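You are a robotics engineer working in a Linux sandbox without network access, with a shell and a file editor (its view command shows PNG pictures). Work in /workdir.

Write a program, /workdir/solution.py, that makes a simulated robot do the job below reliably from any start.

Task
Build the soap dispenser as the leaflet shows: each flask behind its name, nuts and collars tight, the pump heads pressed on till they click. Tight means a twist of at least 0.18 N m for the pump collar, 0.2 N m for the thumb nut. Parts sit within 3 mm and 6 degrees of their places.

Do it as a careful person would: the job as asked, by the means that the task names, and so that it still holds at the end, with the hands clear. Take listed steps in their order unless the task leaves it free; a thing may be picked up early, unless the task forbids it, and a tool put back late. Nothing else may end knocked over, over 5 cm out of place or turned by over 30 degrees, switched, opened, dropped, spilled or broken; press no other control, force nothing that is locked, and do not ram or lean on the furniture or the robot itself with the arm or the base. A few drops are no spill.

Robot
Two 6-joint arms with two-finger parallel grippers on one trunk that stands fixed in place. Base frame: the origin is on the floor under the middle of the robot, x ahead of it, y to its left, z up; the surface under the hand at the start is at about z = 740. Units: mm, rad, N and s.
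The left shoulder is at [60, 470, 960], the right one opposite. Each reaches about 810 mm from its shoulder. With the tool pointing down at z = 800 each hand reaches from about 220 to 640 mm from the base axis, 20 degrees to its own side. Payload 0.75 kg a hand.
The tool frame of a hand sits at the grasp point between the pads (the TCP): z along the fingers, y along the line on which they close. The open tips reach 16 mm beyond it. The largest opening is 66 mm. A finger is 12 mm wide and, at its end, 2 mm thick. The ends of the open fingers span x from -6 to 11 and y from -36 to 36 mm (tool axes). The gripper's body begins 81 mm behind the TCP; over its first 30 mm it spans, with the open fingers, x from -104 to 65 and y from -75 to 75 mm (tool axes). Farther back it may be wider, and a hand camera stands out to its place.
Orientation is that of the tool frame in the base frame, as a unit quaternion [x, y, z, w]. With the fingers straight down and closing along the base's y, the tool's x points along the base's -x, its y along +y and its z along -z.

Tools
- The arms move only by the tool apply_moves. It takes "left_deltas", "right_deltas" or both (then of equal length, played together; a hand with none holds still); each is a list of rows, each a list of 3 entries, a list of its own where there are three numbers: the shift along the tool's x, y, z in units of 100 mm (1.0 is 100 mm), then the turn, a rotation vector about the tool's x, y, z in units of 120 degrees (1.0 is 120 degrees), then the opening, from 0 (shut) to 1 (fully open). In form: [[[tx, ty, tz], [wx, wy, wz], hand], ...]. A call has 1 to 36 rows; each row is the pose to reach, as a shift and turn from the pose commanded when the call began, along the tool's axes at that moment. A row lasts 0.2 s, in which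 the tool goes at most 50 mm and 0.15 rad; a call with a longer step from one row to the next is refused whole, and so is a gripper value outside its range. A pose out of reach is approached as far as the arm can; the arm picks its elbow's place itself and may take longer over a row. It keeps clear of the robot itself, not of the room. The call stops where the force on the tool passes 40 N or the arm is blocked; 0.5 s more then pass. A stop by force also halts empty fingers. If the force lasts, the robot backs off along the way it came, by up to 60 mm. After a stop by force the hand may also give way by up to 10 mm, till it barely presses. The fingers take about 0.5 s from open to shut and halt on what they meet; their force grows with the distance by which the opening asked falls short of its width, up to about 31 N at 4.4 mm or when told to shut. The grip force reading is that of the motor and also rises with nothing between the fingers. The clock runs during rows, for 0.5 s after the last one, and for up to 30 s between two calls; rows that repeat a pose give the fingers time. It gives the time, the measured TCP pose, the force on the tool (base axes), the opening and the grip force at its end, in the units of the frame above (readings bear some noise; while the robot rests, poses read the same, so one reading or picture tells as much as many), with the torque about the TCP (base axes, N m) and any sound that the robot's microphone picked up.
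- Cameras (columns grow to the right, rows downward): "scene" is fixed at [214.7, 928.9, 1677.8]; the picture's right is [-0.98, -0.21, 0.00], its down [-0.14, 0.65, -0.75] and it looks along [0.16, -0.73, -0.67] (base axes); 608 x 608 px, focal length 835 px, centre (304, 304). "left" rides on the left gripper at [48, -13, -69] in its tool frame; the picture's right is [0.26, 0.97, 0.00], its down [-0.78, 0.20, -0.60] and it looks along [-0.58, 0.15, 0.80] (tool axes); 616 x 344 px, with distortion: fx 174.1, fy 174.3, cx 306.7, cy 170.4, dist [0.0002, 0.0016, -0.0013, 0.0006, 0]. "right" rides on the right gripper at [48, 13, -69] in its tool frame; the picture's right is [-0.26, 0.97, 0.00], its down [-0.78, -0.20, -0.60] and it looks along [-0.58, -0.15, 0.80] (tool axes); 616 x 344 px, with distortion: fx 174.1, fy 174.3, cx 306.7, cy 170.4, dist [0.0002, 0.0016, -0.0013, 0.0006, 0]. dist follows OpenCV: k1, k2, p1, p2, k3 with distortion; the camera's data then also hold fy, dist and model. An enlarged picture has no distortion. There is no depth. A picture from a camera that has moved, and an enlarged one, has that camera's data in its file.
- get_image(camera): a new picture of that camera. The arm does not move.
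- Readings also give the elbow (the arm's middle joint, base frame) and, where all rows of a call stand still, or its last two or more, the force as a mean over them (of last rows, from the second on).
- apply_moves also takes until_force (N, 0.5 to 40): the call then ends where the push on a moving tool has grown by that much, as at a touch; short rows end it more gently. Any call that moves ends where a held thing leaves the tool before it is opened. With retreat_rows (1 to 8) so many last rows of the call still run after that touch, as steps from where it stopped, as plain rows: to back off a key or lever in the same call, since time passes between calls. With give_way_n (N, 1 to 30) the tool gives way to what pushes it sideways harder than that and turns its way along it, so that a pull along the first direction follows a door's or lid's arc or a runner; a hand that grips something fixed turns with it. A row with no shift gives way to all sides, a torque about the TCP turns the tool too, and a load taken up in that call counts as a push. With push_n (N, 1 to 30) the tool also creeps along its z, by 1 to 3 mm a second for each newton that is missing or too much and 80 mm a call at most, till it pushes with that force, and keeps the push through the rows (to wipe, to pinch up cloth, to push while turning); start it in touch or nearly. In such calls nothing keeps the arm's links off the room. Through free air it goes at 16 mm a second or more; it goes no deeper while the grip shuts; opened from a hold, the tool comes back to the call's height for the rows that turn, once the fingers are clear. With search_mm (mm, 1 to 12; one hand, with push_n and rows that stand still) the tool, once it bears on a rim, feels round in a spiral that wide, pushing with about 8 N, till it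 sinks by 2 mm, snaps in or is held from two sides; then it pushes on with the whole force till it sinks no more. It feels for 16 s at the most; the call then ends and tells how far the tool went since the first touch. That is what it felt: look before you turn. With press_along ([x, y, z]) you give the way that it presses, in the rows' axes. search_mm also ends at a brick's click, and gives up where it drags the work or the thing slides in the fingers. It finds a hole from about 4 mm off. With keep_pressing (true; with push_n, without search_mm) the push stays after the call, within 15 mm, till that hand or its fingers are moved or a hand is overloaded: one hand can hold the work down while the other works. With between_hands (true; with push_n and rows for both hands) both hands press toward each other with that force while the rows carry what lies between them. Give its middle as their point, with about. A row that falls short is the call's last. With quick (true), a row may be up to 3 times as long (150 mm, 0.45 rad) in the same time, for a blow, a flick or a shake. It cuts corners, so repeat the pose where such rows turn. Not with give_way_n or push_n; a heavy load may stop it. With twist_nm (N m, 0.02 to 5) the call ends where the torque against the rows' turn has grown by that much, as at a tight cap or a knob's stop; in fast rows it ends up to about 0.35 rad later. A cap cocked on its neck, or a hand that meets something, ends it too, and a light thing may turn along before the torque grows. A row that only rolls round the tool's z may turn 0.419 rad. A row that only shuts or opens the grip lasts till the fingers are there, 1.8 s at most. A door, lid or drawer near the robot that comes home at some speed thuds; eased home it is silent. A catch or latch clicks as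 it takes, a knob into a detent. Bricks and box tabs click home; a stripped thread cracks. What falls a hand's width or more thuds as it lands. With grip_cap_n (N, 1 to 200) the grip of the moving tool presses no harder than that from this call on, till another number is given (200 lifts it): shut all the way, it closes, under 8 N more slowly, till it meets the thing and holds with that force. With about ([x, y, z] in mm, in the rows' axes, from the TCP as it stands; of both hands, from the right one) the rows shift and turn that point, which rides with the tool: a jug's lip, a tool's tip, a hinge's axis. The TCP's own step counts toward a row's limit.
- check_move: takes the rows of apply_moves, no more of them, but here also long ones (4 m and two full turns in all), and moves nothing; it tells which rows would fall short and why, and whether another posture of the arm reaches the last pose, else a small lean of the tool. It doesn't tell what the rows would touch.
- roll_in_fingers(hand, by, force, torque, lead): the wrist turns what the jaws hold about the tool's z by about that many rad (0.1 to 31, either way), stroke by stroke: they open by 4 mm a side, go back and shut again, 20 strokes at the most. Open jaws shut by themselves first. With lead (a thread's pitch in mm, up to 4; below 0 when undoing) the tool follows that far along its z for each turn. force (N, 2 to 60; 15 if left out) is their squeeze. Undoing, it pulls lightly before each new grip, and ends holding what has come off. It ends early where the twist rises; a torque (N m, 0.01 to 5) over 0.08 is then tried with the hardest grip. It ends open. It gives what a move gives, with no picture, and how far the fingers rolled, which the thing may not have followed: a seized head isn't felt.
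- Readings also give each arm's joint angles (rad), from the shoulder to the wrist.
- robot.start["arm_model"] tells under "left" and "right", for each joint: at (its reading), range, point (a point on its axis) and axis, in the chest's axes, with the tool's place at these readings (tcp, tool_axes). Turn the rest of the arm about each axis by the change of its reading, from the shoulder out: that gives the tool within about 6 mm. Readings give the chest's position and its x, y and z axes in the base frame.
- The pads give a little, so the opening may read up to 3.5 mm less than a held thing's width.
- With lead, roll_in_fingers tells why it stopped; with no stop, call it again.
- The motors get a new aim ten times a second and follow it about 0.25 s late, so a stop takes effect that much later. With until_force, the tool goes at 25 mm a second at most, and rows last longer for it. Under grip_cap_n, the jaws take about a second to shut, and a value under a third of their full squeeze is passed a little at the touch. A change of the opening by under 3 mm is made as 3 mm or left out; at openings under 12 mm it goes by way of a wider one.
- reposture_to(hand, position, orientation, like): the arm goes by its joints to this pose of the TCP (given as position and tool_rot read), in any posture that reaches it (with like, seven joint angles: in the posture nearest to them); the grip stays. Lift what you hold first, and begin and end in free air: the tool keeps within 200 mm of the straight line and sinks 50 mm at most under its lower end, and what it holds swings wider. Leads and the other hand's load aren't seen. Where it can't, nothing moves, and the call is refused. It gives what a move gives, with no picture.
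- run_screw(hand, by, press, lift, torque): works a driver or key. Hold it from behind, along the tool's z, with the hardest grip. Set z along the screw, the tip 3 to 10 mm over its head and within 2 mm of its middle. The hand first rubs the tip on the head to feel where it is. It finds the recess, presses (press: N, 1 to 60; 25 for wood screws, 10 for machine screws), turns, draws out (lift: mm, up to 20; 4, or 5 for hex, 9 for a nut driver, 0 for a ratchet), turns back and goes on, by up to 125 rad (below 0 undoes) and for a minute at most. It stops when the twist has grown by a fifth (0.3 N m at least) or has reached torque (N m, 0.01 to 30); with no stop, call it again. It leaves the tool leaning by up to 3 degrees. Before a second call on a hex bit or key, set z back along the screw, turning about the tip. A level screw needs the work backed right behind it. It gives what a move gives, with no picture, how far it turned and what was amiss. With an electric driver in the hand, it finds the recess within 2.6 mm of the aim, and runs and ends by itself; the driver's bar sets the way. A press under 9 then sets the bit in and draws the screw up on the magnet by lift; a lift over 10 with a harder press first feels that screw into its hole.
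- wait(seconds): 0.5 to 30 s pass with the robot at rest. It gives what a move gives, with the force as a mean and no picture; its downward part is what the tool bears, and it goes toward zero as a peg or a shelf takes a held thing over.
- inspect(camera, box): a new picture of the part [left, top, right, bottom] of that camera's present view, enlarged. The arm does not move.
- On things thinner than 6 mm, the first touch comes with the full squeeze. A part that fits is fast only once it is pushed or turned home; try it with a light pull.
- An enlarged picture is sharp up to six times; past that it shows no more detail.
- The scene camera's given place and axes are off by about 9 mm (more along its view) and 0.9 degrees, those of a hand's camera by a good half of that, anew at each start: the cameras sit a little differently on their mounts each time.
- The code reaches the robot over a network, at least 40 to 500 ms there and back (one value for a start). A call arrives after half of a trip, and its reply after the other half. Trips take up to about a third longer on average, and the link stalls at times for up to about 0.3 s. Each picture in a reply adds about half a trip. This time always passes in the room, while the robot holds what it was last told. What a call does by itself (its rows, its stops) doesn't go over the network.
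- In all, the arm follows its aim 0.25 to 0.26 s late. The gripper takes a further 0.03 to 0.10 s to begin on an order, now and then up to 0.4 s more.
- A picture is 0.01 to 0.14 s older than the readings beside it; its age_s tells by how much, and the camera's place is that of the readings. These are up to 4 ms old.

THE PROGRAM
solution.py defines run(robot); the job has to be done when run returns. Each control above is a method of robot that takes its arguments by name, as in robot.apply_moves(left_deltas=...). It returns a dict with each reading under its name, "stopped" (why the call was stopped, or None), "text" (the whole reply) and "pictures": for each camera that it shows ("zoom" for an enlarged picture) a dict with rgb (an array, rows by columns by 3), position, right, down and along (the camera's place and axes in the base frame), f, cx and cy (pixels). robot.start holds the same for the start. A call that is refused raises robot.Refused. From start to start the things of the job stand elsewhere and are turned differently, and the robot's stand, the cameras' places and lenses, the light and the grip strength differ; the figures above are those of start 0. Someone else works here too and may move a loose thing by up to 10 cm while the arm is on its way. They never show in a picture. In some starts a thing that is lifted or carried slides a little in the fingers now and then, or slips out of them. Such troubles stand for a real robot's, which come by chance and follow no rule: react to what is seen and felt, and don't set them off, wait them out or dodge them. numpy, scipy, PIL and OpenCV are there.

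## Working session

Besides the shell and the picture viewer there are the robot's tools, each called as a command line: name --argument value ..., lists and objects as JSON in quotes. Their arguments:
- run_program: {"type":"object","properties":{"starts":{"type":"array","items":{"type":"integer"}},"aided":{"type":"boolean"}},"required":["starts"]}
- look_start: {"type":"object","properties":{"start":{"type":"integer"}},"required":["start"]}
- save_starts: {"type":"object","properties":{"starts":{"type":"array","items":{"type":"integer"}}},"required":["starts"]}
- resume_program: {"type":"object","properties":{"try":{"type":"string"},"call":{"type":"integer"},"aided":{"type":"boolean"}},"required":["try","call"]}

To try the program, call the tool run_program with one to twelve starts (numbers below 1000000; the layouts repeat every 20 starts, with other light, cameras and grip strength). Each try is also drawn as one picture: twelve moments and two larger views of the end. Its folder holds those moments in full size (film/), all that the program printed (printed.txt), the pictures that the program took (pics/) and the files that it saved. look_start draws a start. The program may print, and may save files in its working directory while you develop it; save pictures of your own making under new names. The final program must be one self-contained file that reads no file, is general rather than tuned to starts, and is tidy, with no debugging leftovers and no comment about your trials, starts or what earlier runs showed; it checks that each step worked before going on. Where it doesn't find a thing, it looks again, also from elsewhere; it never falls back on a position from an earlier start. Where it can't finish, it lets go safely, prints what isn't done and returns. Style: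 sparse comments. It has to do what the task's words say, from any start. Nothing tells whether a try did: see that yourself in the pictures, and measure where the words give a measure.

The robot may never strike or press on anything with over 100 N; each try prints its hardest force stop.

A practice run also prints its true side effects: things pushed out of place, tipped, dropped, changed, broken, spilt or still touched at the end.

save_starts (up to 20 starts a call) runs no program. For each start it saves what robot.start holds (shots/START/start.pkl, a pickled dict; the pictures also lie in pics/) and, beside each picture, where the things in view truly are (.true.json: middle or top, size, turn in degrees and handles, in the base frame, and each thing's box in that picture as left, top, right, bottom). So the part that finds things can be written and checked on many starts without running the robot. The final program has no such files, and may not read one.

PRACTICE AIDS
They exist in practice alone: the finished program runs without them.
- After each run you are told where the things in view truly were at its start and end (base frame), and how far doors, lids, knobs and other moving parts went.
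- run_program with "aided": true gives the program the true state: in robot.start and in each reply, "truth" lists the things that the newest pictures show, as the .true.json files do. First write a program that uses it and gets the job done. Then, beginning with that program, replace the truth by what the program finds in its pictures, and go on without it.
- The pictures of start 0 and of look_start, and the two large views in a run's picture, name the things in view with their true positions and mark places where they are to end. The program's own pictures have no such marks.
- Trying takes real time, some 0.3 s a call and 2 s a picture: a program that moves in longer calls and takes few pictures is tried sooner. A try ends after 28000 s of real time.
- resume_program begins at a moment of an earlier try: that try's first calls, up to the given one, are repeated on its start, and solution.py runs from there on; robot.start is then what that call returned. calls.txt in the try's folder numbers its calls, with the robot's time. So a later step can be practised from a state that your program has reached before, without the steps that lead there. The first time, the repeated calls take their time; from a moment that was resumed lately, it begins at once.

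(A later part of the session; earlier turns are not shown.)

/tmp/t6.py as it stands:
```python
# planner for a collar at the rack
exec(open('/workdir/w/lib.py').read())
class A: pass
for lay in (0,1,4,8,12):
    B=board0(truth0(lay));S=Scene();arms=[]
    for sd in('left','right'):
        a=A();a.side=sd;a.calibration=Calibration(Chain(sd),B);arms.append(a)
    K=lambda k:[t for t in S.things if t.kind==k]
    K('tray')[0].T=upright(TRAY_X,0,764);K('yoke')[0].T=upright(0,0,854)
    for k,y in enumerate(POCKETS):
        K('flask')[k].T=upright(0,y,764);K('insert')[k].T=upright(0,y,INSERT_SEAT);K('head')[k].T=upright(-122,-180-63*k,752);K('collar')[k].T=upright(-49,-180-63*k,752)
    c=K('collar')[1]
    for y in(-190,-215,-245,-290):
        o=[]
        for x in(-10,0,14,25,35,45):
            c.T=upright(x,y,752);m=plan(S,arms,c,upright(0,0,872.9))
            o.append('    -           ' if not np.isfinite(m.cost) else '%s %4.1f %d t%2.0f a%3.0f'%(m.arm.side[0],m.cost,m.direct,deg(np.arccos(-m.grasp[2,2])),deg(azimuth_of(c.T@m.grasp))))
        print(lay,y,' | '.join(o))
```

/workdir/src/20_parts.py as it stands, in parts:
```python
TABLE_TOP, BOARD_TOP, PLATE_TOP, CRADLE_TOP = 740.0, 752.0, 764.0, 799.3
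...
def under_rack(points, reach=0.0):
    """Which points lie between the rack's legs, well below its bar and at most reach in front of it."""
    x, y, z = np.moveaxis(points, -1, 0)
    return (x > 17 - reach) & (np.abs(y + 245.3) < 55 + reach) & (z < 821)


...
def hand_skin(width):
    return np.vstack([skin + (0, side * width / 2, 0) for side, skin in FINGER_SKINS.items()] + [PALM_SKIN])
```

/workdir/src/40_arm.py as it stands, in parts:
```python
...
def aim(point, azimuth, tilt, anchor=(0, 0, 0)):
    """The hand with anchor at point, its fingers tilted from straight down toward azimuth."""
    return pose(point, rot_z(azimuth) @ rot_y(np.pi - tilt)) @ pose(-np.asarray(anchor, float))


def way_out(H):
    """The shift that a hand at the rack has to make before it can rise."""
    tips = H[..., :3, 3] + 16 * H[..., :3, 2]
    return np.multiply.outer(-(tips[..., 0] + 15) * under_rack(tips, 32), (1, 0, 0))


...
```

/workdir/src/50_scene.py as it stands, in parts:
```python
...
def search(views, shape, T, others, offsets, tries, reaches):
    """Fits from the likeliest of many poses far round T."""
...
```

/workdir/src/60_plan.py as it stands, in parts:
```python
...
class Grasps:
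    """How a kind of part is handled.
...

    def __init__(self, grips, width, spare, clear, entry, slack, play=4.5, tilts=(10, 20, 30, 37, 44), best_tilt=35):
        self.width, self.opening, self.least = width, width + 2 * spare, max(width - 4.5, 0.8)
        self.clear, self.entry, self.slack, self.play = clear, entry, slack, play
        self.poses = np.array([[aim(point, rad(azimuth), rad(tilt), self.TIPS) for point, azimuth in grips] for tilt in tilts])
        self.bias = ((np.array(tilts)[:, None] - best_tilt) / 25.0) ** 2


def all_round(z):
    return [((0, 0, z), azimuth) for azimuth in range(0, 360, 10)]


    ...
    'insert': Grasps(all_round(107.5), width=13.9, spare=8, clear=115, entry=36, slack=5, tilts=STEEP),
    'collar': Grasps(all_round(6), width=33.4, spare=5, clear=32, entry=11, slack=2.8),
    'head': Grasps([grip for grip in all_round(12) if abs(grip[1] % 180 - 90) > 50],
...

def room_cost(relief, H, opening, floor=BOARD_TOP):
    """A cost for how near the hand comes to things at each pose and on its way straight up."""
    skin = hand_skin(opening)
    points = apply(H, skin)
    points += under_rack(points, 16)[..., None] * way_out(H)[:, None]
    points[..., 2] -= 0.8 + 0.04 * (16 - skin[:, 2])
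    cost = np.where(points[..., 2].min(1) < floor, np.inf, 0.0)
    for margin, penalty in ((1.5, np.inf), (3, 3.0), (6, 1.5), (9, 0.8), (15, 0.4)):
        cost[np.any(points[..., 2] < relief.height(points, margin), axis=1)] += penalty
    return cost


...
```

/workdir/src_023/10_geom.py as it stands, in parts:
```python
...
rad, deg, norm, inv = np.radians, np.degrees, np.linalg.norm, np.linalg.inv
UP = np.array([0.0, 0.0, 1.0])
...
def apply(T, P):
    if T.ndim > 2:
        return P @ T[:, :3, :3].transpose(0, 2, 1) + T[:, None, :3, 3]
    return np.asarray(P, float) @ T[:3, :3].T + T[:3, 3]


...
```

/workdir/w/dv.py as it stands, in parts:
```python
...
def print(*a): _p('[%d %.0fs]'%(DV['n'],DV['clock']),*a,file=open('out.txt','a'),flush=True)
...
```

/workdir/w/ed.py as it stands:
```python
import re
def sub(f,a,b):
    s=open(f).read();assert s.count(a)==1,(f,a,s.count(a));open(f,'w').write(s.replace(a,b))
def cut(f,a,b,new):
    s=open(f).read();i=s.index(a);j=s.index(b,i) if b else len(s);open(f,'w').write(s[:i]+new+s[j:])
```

```bash
cd /workdir && ls runs/021_start56 | grep -v jpg | tr '\n' ' '; python3 - <<'E'
exec(open('w/ed.py').read())
P='src/60_plan.py'
sub(P,"'collar': Grasps(all_round(6), width=33.4, spare=5, clear=32, entry=11, slack=2.8),","'collar': Grasps(all_round(6), width=33.4, spare=5, clear=32, entry=11, slack=2.8, last_resort=(53,)),")
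sub(P,"play=4.5, tilts=(10, 20, 30, 37, 44), best_tilt=35):","play=4.5,\n                 tilts=(10, 20, 30, 37, 44), best_tilt=35, last_resort=()):")
sub(P,'''        self.poses = np.array([[aim(point, rad(azimuth), rad(tilt), self.TIPS) for point, azimuth in grips] for tilt in tilts])
        self.bias = ((np.array(tilts)[:, None] - best_tilt) / 25.0) ** 2
''','''        self.poses = np.array([[aim(point, rad(azimuth), rad(tilt), self.TIPS) for point, azimuth in grips]
                               for tilt in tilts + last_resort])
        self.bias = np.array([[((tilt - best_tilt) / 25) ** 2] for tilt in tilts] + [[6]] * len(last_resort))
''')
E
sed -i 's/for lay in (0,1,4,8,12)/for lay in (0,1)/; s/(-10,0,14,25,35,45)/(14,25,30,35,45,52)/' /tmp/t6.py; python3 /tmp/t6.py
```

```text
calls.log calls.txt ck_find_stand.pkl ck_screw_nuts.pkl ck_set_flasks.pkl ck_set_inserts.pkl ck_set_tray.pkl ck_set_yoke.pkl film film.png out.txt pics printed.txt solution.py 0 -190 r  7.1 1 t44 a 20 |     -            |     -            |     -            |     -            |     -           
0 -215 r  3.8 1 t37 a-10 |     -            |     -            |     -            |     -            |     -           
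0 -245 r  2.2 1 t37 a -0 | r  2.9 1 t44 a -0 | r  3.7 1 t44 a -0 | r  5.2 1 t44 a -0 | r 10.4 1 t53 a -0 |     -           
0 -290 r  4.3 1 t37 a-10 |     -            |     -            |     -            |     -            |     -           
1 -190 r  7.7 0 t44 a 20 |     -            |     -            |     -            |     -            |     -           
1 -215 r  6.1 0 t37 a-10 |     -            |     -            |     -            |     -            |     -           
1 -245 r  3.9 0 t37 a -0 | r  4.6 0 t44 a -0 | r  5.4 0 t44 a -0 | r  6.9 0 t44 a -0 | r 12.9 0 t53 a -0 |     -           
1 -290 r  6.3 0 t37 a-10 |     -            |     -            |     -            |     -            |     -           
```

View /workdir/runs/021_start56/film.png

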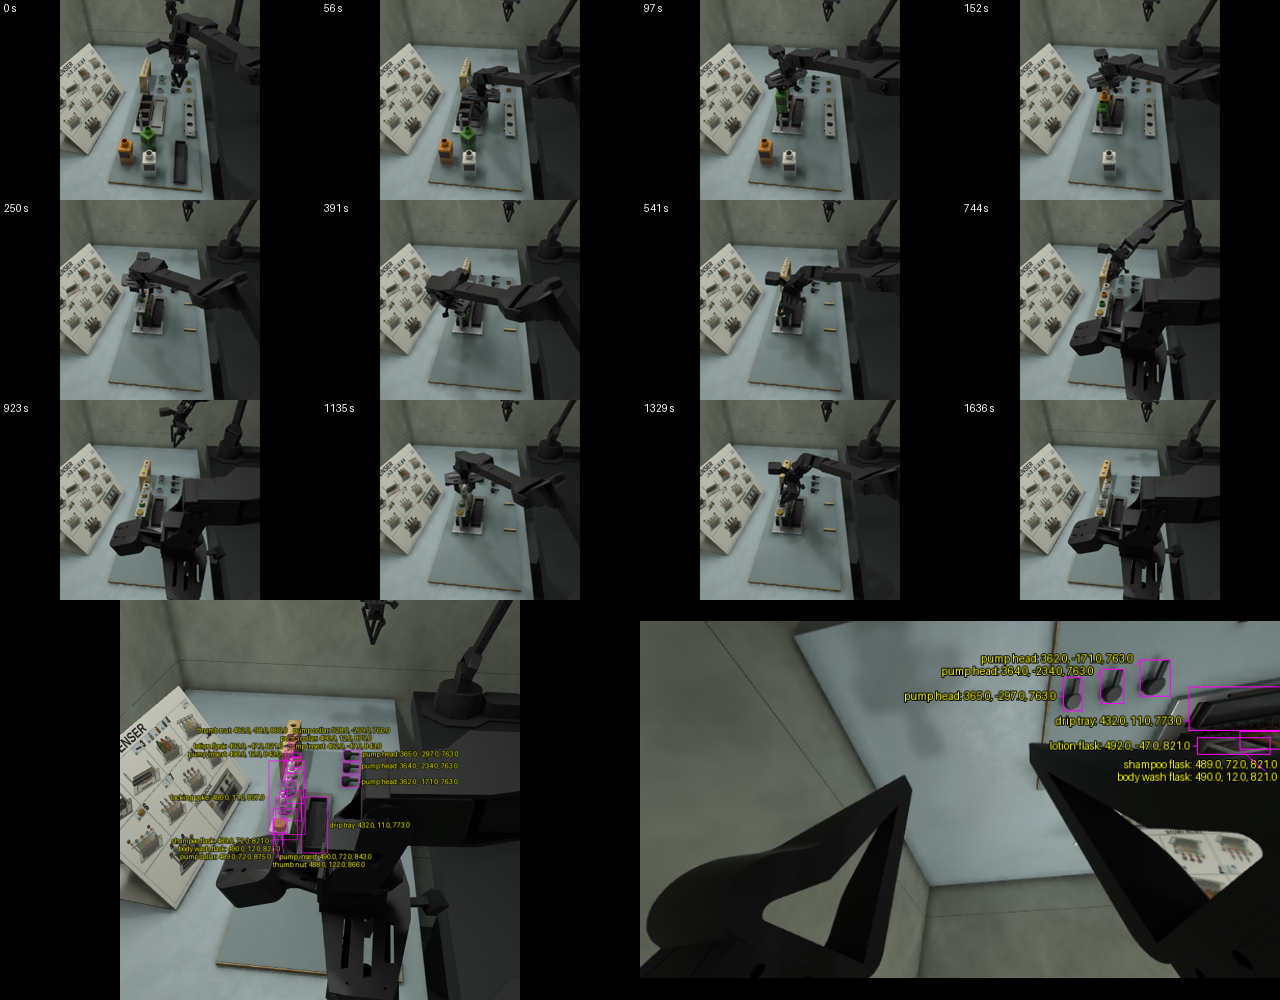

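```bash
cd /workdir && python3 - <<'E'
exec(open('w/ed.py').read())
P='src/60_plan.py'
sub(P,"    points += under_rack(points, 16)[..., None] * way_out(H)[:, None]\n","    points += under_rack(points, 16)[..., None] * (way_out(H)[:, None] + 14 * UP)\n")
E
sed -i 's/for y in(-190,-215,-245,-290)/for y in(-195,-205,-215,-229,-245,-282,-295)/' /tmp/t6.py; python3 /tmp/t6.py
```

```text
0 -195 r  7.2 1 t44 a 20 |     -            |     -            |     -            |     -            |     -           
0 -205 r  3.3 1 t37 a 10 | r  5.8 1 t44 a 10 | r 10.9 1 t53 a 10 | r 15.4 1 t53 a 10 |     -            |     -           
0 -215 r  1.8 1 t37 a -0 | r  2.6 1 t44 a -0 | r  4.9 1 t44 a -0 | r 11.0 1 t53 a 10 |     -            |     -           
0 -229 r  2.0 1 t37 a -0 | r  2.7 1 t44 a -0 | r  3.5 1 t44 a -0 | r  5.0 1 t44 a -0 | r 10.2 1 t53 a -0 |     -           
0 -245 r  2.2 1 t37 a -0 | r  2.9 1 t44 a -0 | r  3.7 1 t44 a -0 | r  5.2 1 t44 a -0 | r 10.4 1 t53 a -0 |     -           
0 -282 r  2.6 1 t44 a-10 | r  4.9 1 t44 a-10 | r 10.1 1 t53 a-10 | r 11.5 1 t53 a-10 | r 14.0 1 t53 a 70 |     -           
0 -295 r  4.6 1 t44 a-20 |     -            |     -            |     -            | r  7.4 1 t44 a 70 | r  9.9 1 t53 a 60
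1 -195 r  7.8 0 t44 a 20 |     -            |     -            |     -            |     -            |     -           
1 -205 r  4.7 0 t37 a 10 | r  7.0 0 t44 a 10 | r 13.3 0 t53 a 10 | r 17.8 0 t53 a 10 |     -            |     -           
1 -215 r  3.8 0 t37 a -0 | r  4.5 0 t44 a -0 | r  6.8 0 t44 a -0 | r 13.4 0 t53 a 10 |     -            |     -           
1 -229 r  3.9 0 t37 a -0 | r  4.6 0 t44 a -0 | r  5.3 0 t44 a -0 | r  6.8 0 t44 a -0 | r 12.8 0 t53 a -0 |     -           
1 -245 r  3.9 0 t37 a -0 | r  4.6 0 t44 a -0 | r  5.4 0 t44 a -0 | r  6.9 0 t44 a -0 | r 12.9 0 t53 a -0 |     -           
1 -282 r  4.6 0 t44 a-10 | r  6.9 0 t44 a-10 | r 12.9 0 t53 a-10 | r 14.3 0 t53 a-10 | r 17.3 0 t53 a 70 |     -           
1 -295 r  6.8 0 t44 a-20 |     -            |     -            |     -            | r  9.9 0 t44 a 70 | r 13.2 0 t53 a 60
```

```bash
cd /workdir && grep -h "heard" runs/0[12]*/calls.log | sort | uniq -c; cat > w/turns.py <<'E'
import re,glob,sys
for f in sorted(glob.glob('runs/%s_*/out.txt'%sys.argv[1])):
    tot=0;tail=[];o=[]
    for l in open(f):
        m=re.search(r'stroke ([\d.]+) (\w+) (-?\d+)',l)
        if m:
            if not tail: tot+=int(m[3])
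            else: tail.append(m[3]+('s' if m[1]=='0.15' else '')+'+'*(m[2]=='True'))
            if m[2]=='False' and not tail: tail=['']
        m=re.search(r'screw -> (\w+) (\w+)',l)
        if m: o.append('%-22s'%('%s %.2f%s'%(m[2][0],tot/360,' '.join(tail))));tot=0;tail=[]
    print(f[14:16],*o)
E
python3 w/turns.py 023; python3 w/turns.py 021
```

```text
      1 heard: pop
     84 heard: snap
      1 heard: thud
      1 heard: thud, thud
64 n 6.13 14              n 5.99 30              c 3.05 27              c 3.03 16              c 3.07 18             
65 n 6.71 19              n 6.00 45+ 3s 29       c 3.11 3               c 3.01 1               c 3.03 28             
66 n 6.13 33              n 6.03 4               c 3.12 26              c 3.05 19              c 3.01 45+ 15s 11     
67
68 n 6.05 23              n 6.03 13s 14          c 3.00 11              c 3.02 6              
69 n 6.02 44+ 3s 4        n 5.99 6               c 3.06 19              c 3.03 45+ 2s 6        c 3.10 15             
70 n 6.05 23              n 5.92 29              c 3.04 26              c 3.03 19              c 3.04 4              
71 n 6.01 9               n 6.09 1               c 3.09 30+ 3s 7        c 3.02 19              c 3.07 3              
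72 n 6.14 18              n 6.02 28              c 3.02 6               c 3.08 12              c 3.02 14             
73 n 5.97 10              n 6.11 5               c 3.05 2               c 3.05 3               c 3.03 5              
74 n 6.14 17              n 5.99 21              c 3.05 32              c 3.03 17              c 3.06 29             
75 n 6.09 2               n 6.06 5               c 3.01 11              c 3.03 15              c 3.07 4              
52 n 6.15 17              n 6.04 28              c 3.02 29              c 3.04 27              c 3.04 4              
53 n 5.66 9               n 6.11 6               c 3.09 7               c 3.06 4               c 3.04 5              
54 n 6.00 6               n 5.99 27              c 3.02 16              c 3.01 10              c 3.05 8              
55 n 6.09 1               n 6.01 7               c 3.06 26              c 3.07 4               c 3.06 46+ 22s 6      
56 n 6.06 29              n 6.03 17              c 3.05 9               c 3.03 9              
57 n 6.11 9               n 6.00 21             
58 n 6.10 2               n 6.14 20             
59 n 6.10 4               n 6.02 6               c 3.00 5s 10           c 3.02 8               c 3.03 19             
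60 n 6.06 30              n 5.99 4               c 3.02 14              c 3.02 15              c 3.04 17             
61 n 6.06 30              n 6.04 18              c 2.99 8               c 3.00 10              c 3.07 46+ 4s 20      
62 n 6.00 30              n 6.07 29              c 3.11 39+ 6s 9        c 3.05 17              c 3.05 20             
63 n 6.01 7               n 6.00 23             
```

```bash
cd /workdir && python3 - <<'E'
exec(open('w/ed.py').read())
P='src/60_plan.py'
cut(P,"def room_cost(","    for margin, penalty",'''def room_cost(relief, H, opening):
    """A cost for how near the hand comes to things at each pose and on its way up."""
    skin, out = hand_skin(opening), way_out(H)
    points = apply(H, skin)
    points += under_rack(points, 16)[..., None] * (out[:, None] + 14 * UP)
    points[..., 2] -= 0.8 + 0.04 * (16 - skin[:, 2])
    sideways = out.any(1) & (H[:, 1, 1] < np.cos(rad(35)))
    cost = np.where((points[..., 2].min(1) < BOARD_TOP) | sideways, np.inf, 0.0)
''')
E
python3 /tmp/t6.py | head -7; python3 w/build.py w/dv.py && BLOCK=tray python3 w/mock.py 6 2>&1 | tail -3 | cut -c1-200; grep -E "reach_for .* cost" /tmp/mock/out.txt | cut -c1-110 | head -40
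```

```text
0 -195 r  7.2 1 t44 a 20 |     -            |     -            |     -            |     -            |     -           
0 -205 r  3.3 1 t37 a 10 | r  5.8 1 t44 a 10 | r 10.9 1 t53 a 10 | r 15.4 1 t53 a 10 |     -            |     -           
0 -215 r  1.8 1 t37 a -0 | r  2.6 1 t44 a -0 | r  4.9 1 t44 a -0 | r 11.0 1 t53 a 10 |     -            |     -           
0 -229 r  2.0 1 t37 a -0 | r  2.7 1 t44 a -0 | r  3.5 1 t44 a -0 | r  5.0 1 t44 a -0 | r 10.2 1 t53 a -0 |     -           
0 -245 r  2.2 1 t37 a -0 | r  2.9 1 t44 a -0 | r  3.7 1 t44 a -0 | r  5.2 1 t44 a -0 | r 10.4 1 t53 a -0 |     -           
0 -282 r  2.6 1 t44 a-10 | r  4.9 1 t44 a-10 | r 10.1 1 t53 a-10 | r 11.5 1 t53 a-10 |     -            |     -           
0 -295 r  4.6 1 t44 a-20 |     -            |     -            |     -            |     -            |     -           
[1138 1352s] CHECKPOINT clear_hands 1138
[1138 1352s] END real 19 moves 0 pics 0
sim 1352 s, cpu 19 s
[7 16s] reach_for tray left cost 0.2 direct True tilt 10 az -88 at -143.6 216.6 752.0
[210 305s] reach_for tray left cost 0.2 direct True tilt 10 az -88 at -143.6 216.6 752.0
[249 344s] reach_for shampoo flask left cost 0.1 direct True tilt 30 az 80 at -57.1 187.5 752.0
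[289 383s] reach_for body wash flask left cost 0.2 direct True tilt 30 az -49 at 31.1 248.1 752.0
[330 421s] reach_for lotion flask left cost 0.8 direct True tilt 37 az -133 at -58.7 288.9 752.0
[370 459s] reach_for yoke right cost 3.9 direct True tilt 30 az 90 at -205.3 0.0 764.0
[408 499s] reach_for nut left cost 1.4 direct True tilt 44 az -97 at -211.9 -214.9 752.0
[440 532s] reach_for nut left cost 2.8 direct True tilt 30 az -0 at 0.0 110.1 865.0
[489 610s] reach_for nut right cost 0.1 direct True tilt 30 az -160 at -208.1 -269.8 752.0
[520 643s] reach_for nut right cost 2.7 direct True tilt 30 az 120 at 0.0 -110.1 865.0
[574 729s] reach_for insert right cost 0.8 direct True tilt 44 az 110 at 34.9 -300.4 755.6
[621 775s] reach_for insert right cost 0.3 direct True tilt 37 az -40 at 34.9 -190.3 755.6
[667 818s] reach_for insert right cost 0.2 direct True tilt 30 az 10 at 34.9 -245.4 755.6
[714 858s] reach_for collar right cost 0.7 direct True tilt 30 az -50 at -51.9 -244.3 752.0
[750 889s] reach_for collar right cost 7.4 direct True tilt 20 az 80 at 0.0 0.0 872.9
[805 955s] reach_for collar right cost 1.2 direct True tilt 37 az -60 at -53.3 -307.8 752.0
[841 988s] reach_for collar left cost 3.5 direct True tilt 30 az 20 at 0.0 60.0 872.9
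[898 1084s] reach_for collar right cost 0.8 direct True tilt 30 az -20 at -51.5 -180.9 752.0
[934 1113s] reach_for collar right cost 3.5 direct True tilt 30 az 110 at 0.0 -60.0 872.9
[989 1199s] reach_for head right cost 2.6 direct True tilt 37 az 10 at -122.8 -243.8 752.0
[1028 1233s] reach_for head right cost 2.8 direct False tilt 37 az -170 at -123.2 -307.2 752.0
[1059 1267s] reach_for head left cost 0.1 direct True tilt 30 az -165 at -140.0 130.0 752.0
[1099 1317s] reach_for head right cost 1.6 direct True tilt 20 az 31 at -104.8 -178.7 752.0
```

```bash
cd /workdir && grep -E "reach_for .* cost" runs/023_start66/out.txt | cut -c1-110; grep -hE "reach_for yoke .* cost" runs/023_*/out.txt | cut -c1-110
```

```text
[35 33s] reach_for tray left cost 0.3 direct True tilt 10 az -87 at -146.0 216.7 752.0
[73 72s] reach_for shampoo flask left cost 0.1 direct True tilt 30 az 92 at -59.8 190.4 752.0
[118 114s] reach_for body wash flask left cost 0.2 direct True tilt 30 az 32 at 27.9 252.4 752.0
[160 152s] reach_for lotion flask left cost 0.8 direct True tilt 37 az 138 at -61.6 291.1 752.0
[203 197s] reach_for yoke right cost 4.1 direct True tilt 30 az 90 at -205.2 0.2 764.0
[252 236s] reach_for nut left cost 0.4 direct True tilt 37 az -60 at -206.8 -215.3 752.0
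[267 262s] reach_for nut left cost 0.4 direct True tilt 37 az -60 at -208.8 -215.2 752.3
[278 270s] reach_for nut left cost 0.4 direct True tilt 37 az -60 at -208.3 -214.8 752.6
[312 297s] reach_for nut left cost 2.8 direct True tilt 30 az -0 at -0.1 109.8 865.0
[433 523s] reach_for nut right cost 0.1 direct True tilt 30 az -160 at -201.5 -269.5 752.0
[465 557s] reach_for nut right cost 2.7 direct True tilt 30 az 130 at 0.4 -109.2 865.0
[581 784s] reach_for insert right cost 0.7 direct True tilt 44 az 110 at 34.1 -300.0 755.6
[635 834s] reach_for insert right cost 0.3 direct True tilt 37 az -40 at 33.8 -189.9 755.6
[687 879s] reach_for insert right cost 0.2 direct True tilt 30 az -70 at 33.2 -245.5 755.6
[737 923s] reach_for collar right cost 0.7 direct True tilt 30 az -50 at -50.4 -242.4 752.0
[772 955s] reach_for collar right cost 6.2 direct True tilt 20 az 90 at 2.0 1.0 872.9
[876 1110s] reach_for collar right cost 1.6 direct True tilt 37 az -60 at -50.1 -304.8 752.0
[912 1142s] reach_for collar left cost 3.7 direct True tilt 37 az 20 at 2.0 61.2 872.9
[987 1283s] reach_for collar right cost 0.8 direct True tilt 30 az -20 at -49.9 -178.7 752.0
[1023 1320s] reach_for collar right cost 3.5 direct True tilt 30 az 110 at 1.2 -58.1 872.9
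[1106 1466s] reach_for head right cost 2.6 direct True tilt 44 az 1 at -122.2 -240.5 752.0
[1156 1520s] reach_for head right cost 3.2 direct False tilt 30 az -170 at -123.5 -302.4 752.0
[1186 1555s] reach_for head left cost 0.5 direct True tilt 30 az -31 at -189.5 -129.3 752.0
[1234 1607s] reach_for head right cost 1.7 direct True tilt 20 az 22 at -104.1 -175.3 752.0
[206 194s] reach_for yoke left cost 4.1 direct True tilt 37 az -90 at -205.1 0.7 764.0
[283 324s] reach_for yoke right cost 5.4 direct True tilt 44 az 90 at -204.7 -0.1 764.0
[203 197s] reach_for yoke right cost 4.1 direct True tilt 30 az 90 at -205.2 0.2 764.0
[201 204s] reach_for yoke left cost 3.0 direct True tilt 37 az 90 at -205.2 0.3 764.0
[205 190s] reach_for yoke left cost 4.9 direct True tilt 44 az -90 at -205.1 0.2 764.0
[219 202s] reach_for yoke left cost 3.7 direct True tilt 30 az 90 at -205.5 0.5 764.0
[225 284s] reach_for yoke right cost 5.4 direct True tilt 44 az 90 at -205.4 0.8 764.0
[217 265s] reach_for yoke right cost 4.1 direct True tilt 30 az 90 at -205.9 -0.2 764.0
[204 219s] reach_for yoke right cost 5.1 direct True tilt 37 az 90 at -205.3 0.4 764.0
[220 219s] reach_for yoke left cost 3.8 direct True tilt 30 az -90 at -205.2 -0.1 764.0
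[208 214s] reach_for yoke left cost 4.3 direct True tilt 37 az -90 at -205.2 0.1 764.0
```

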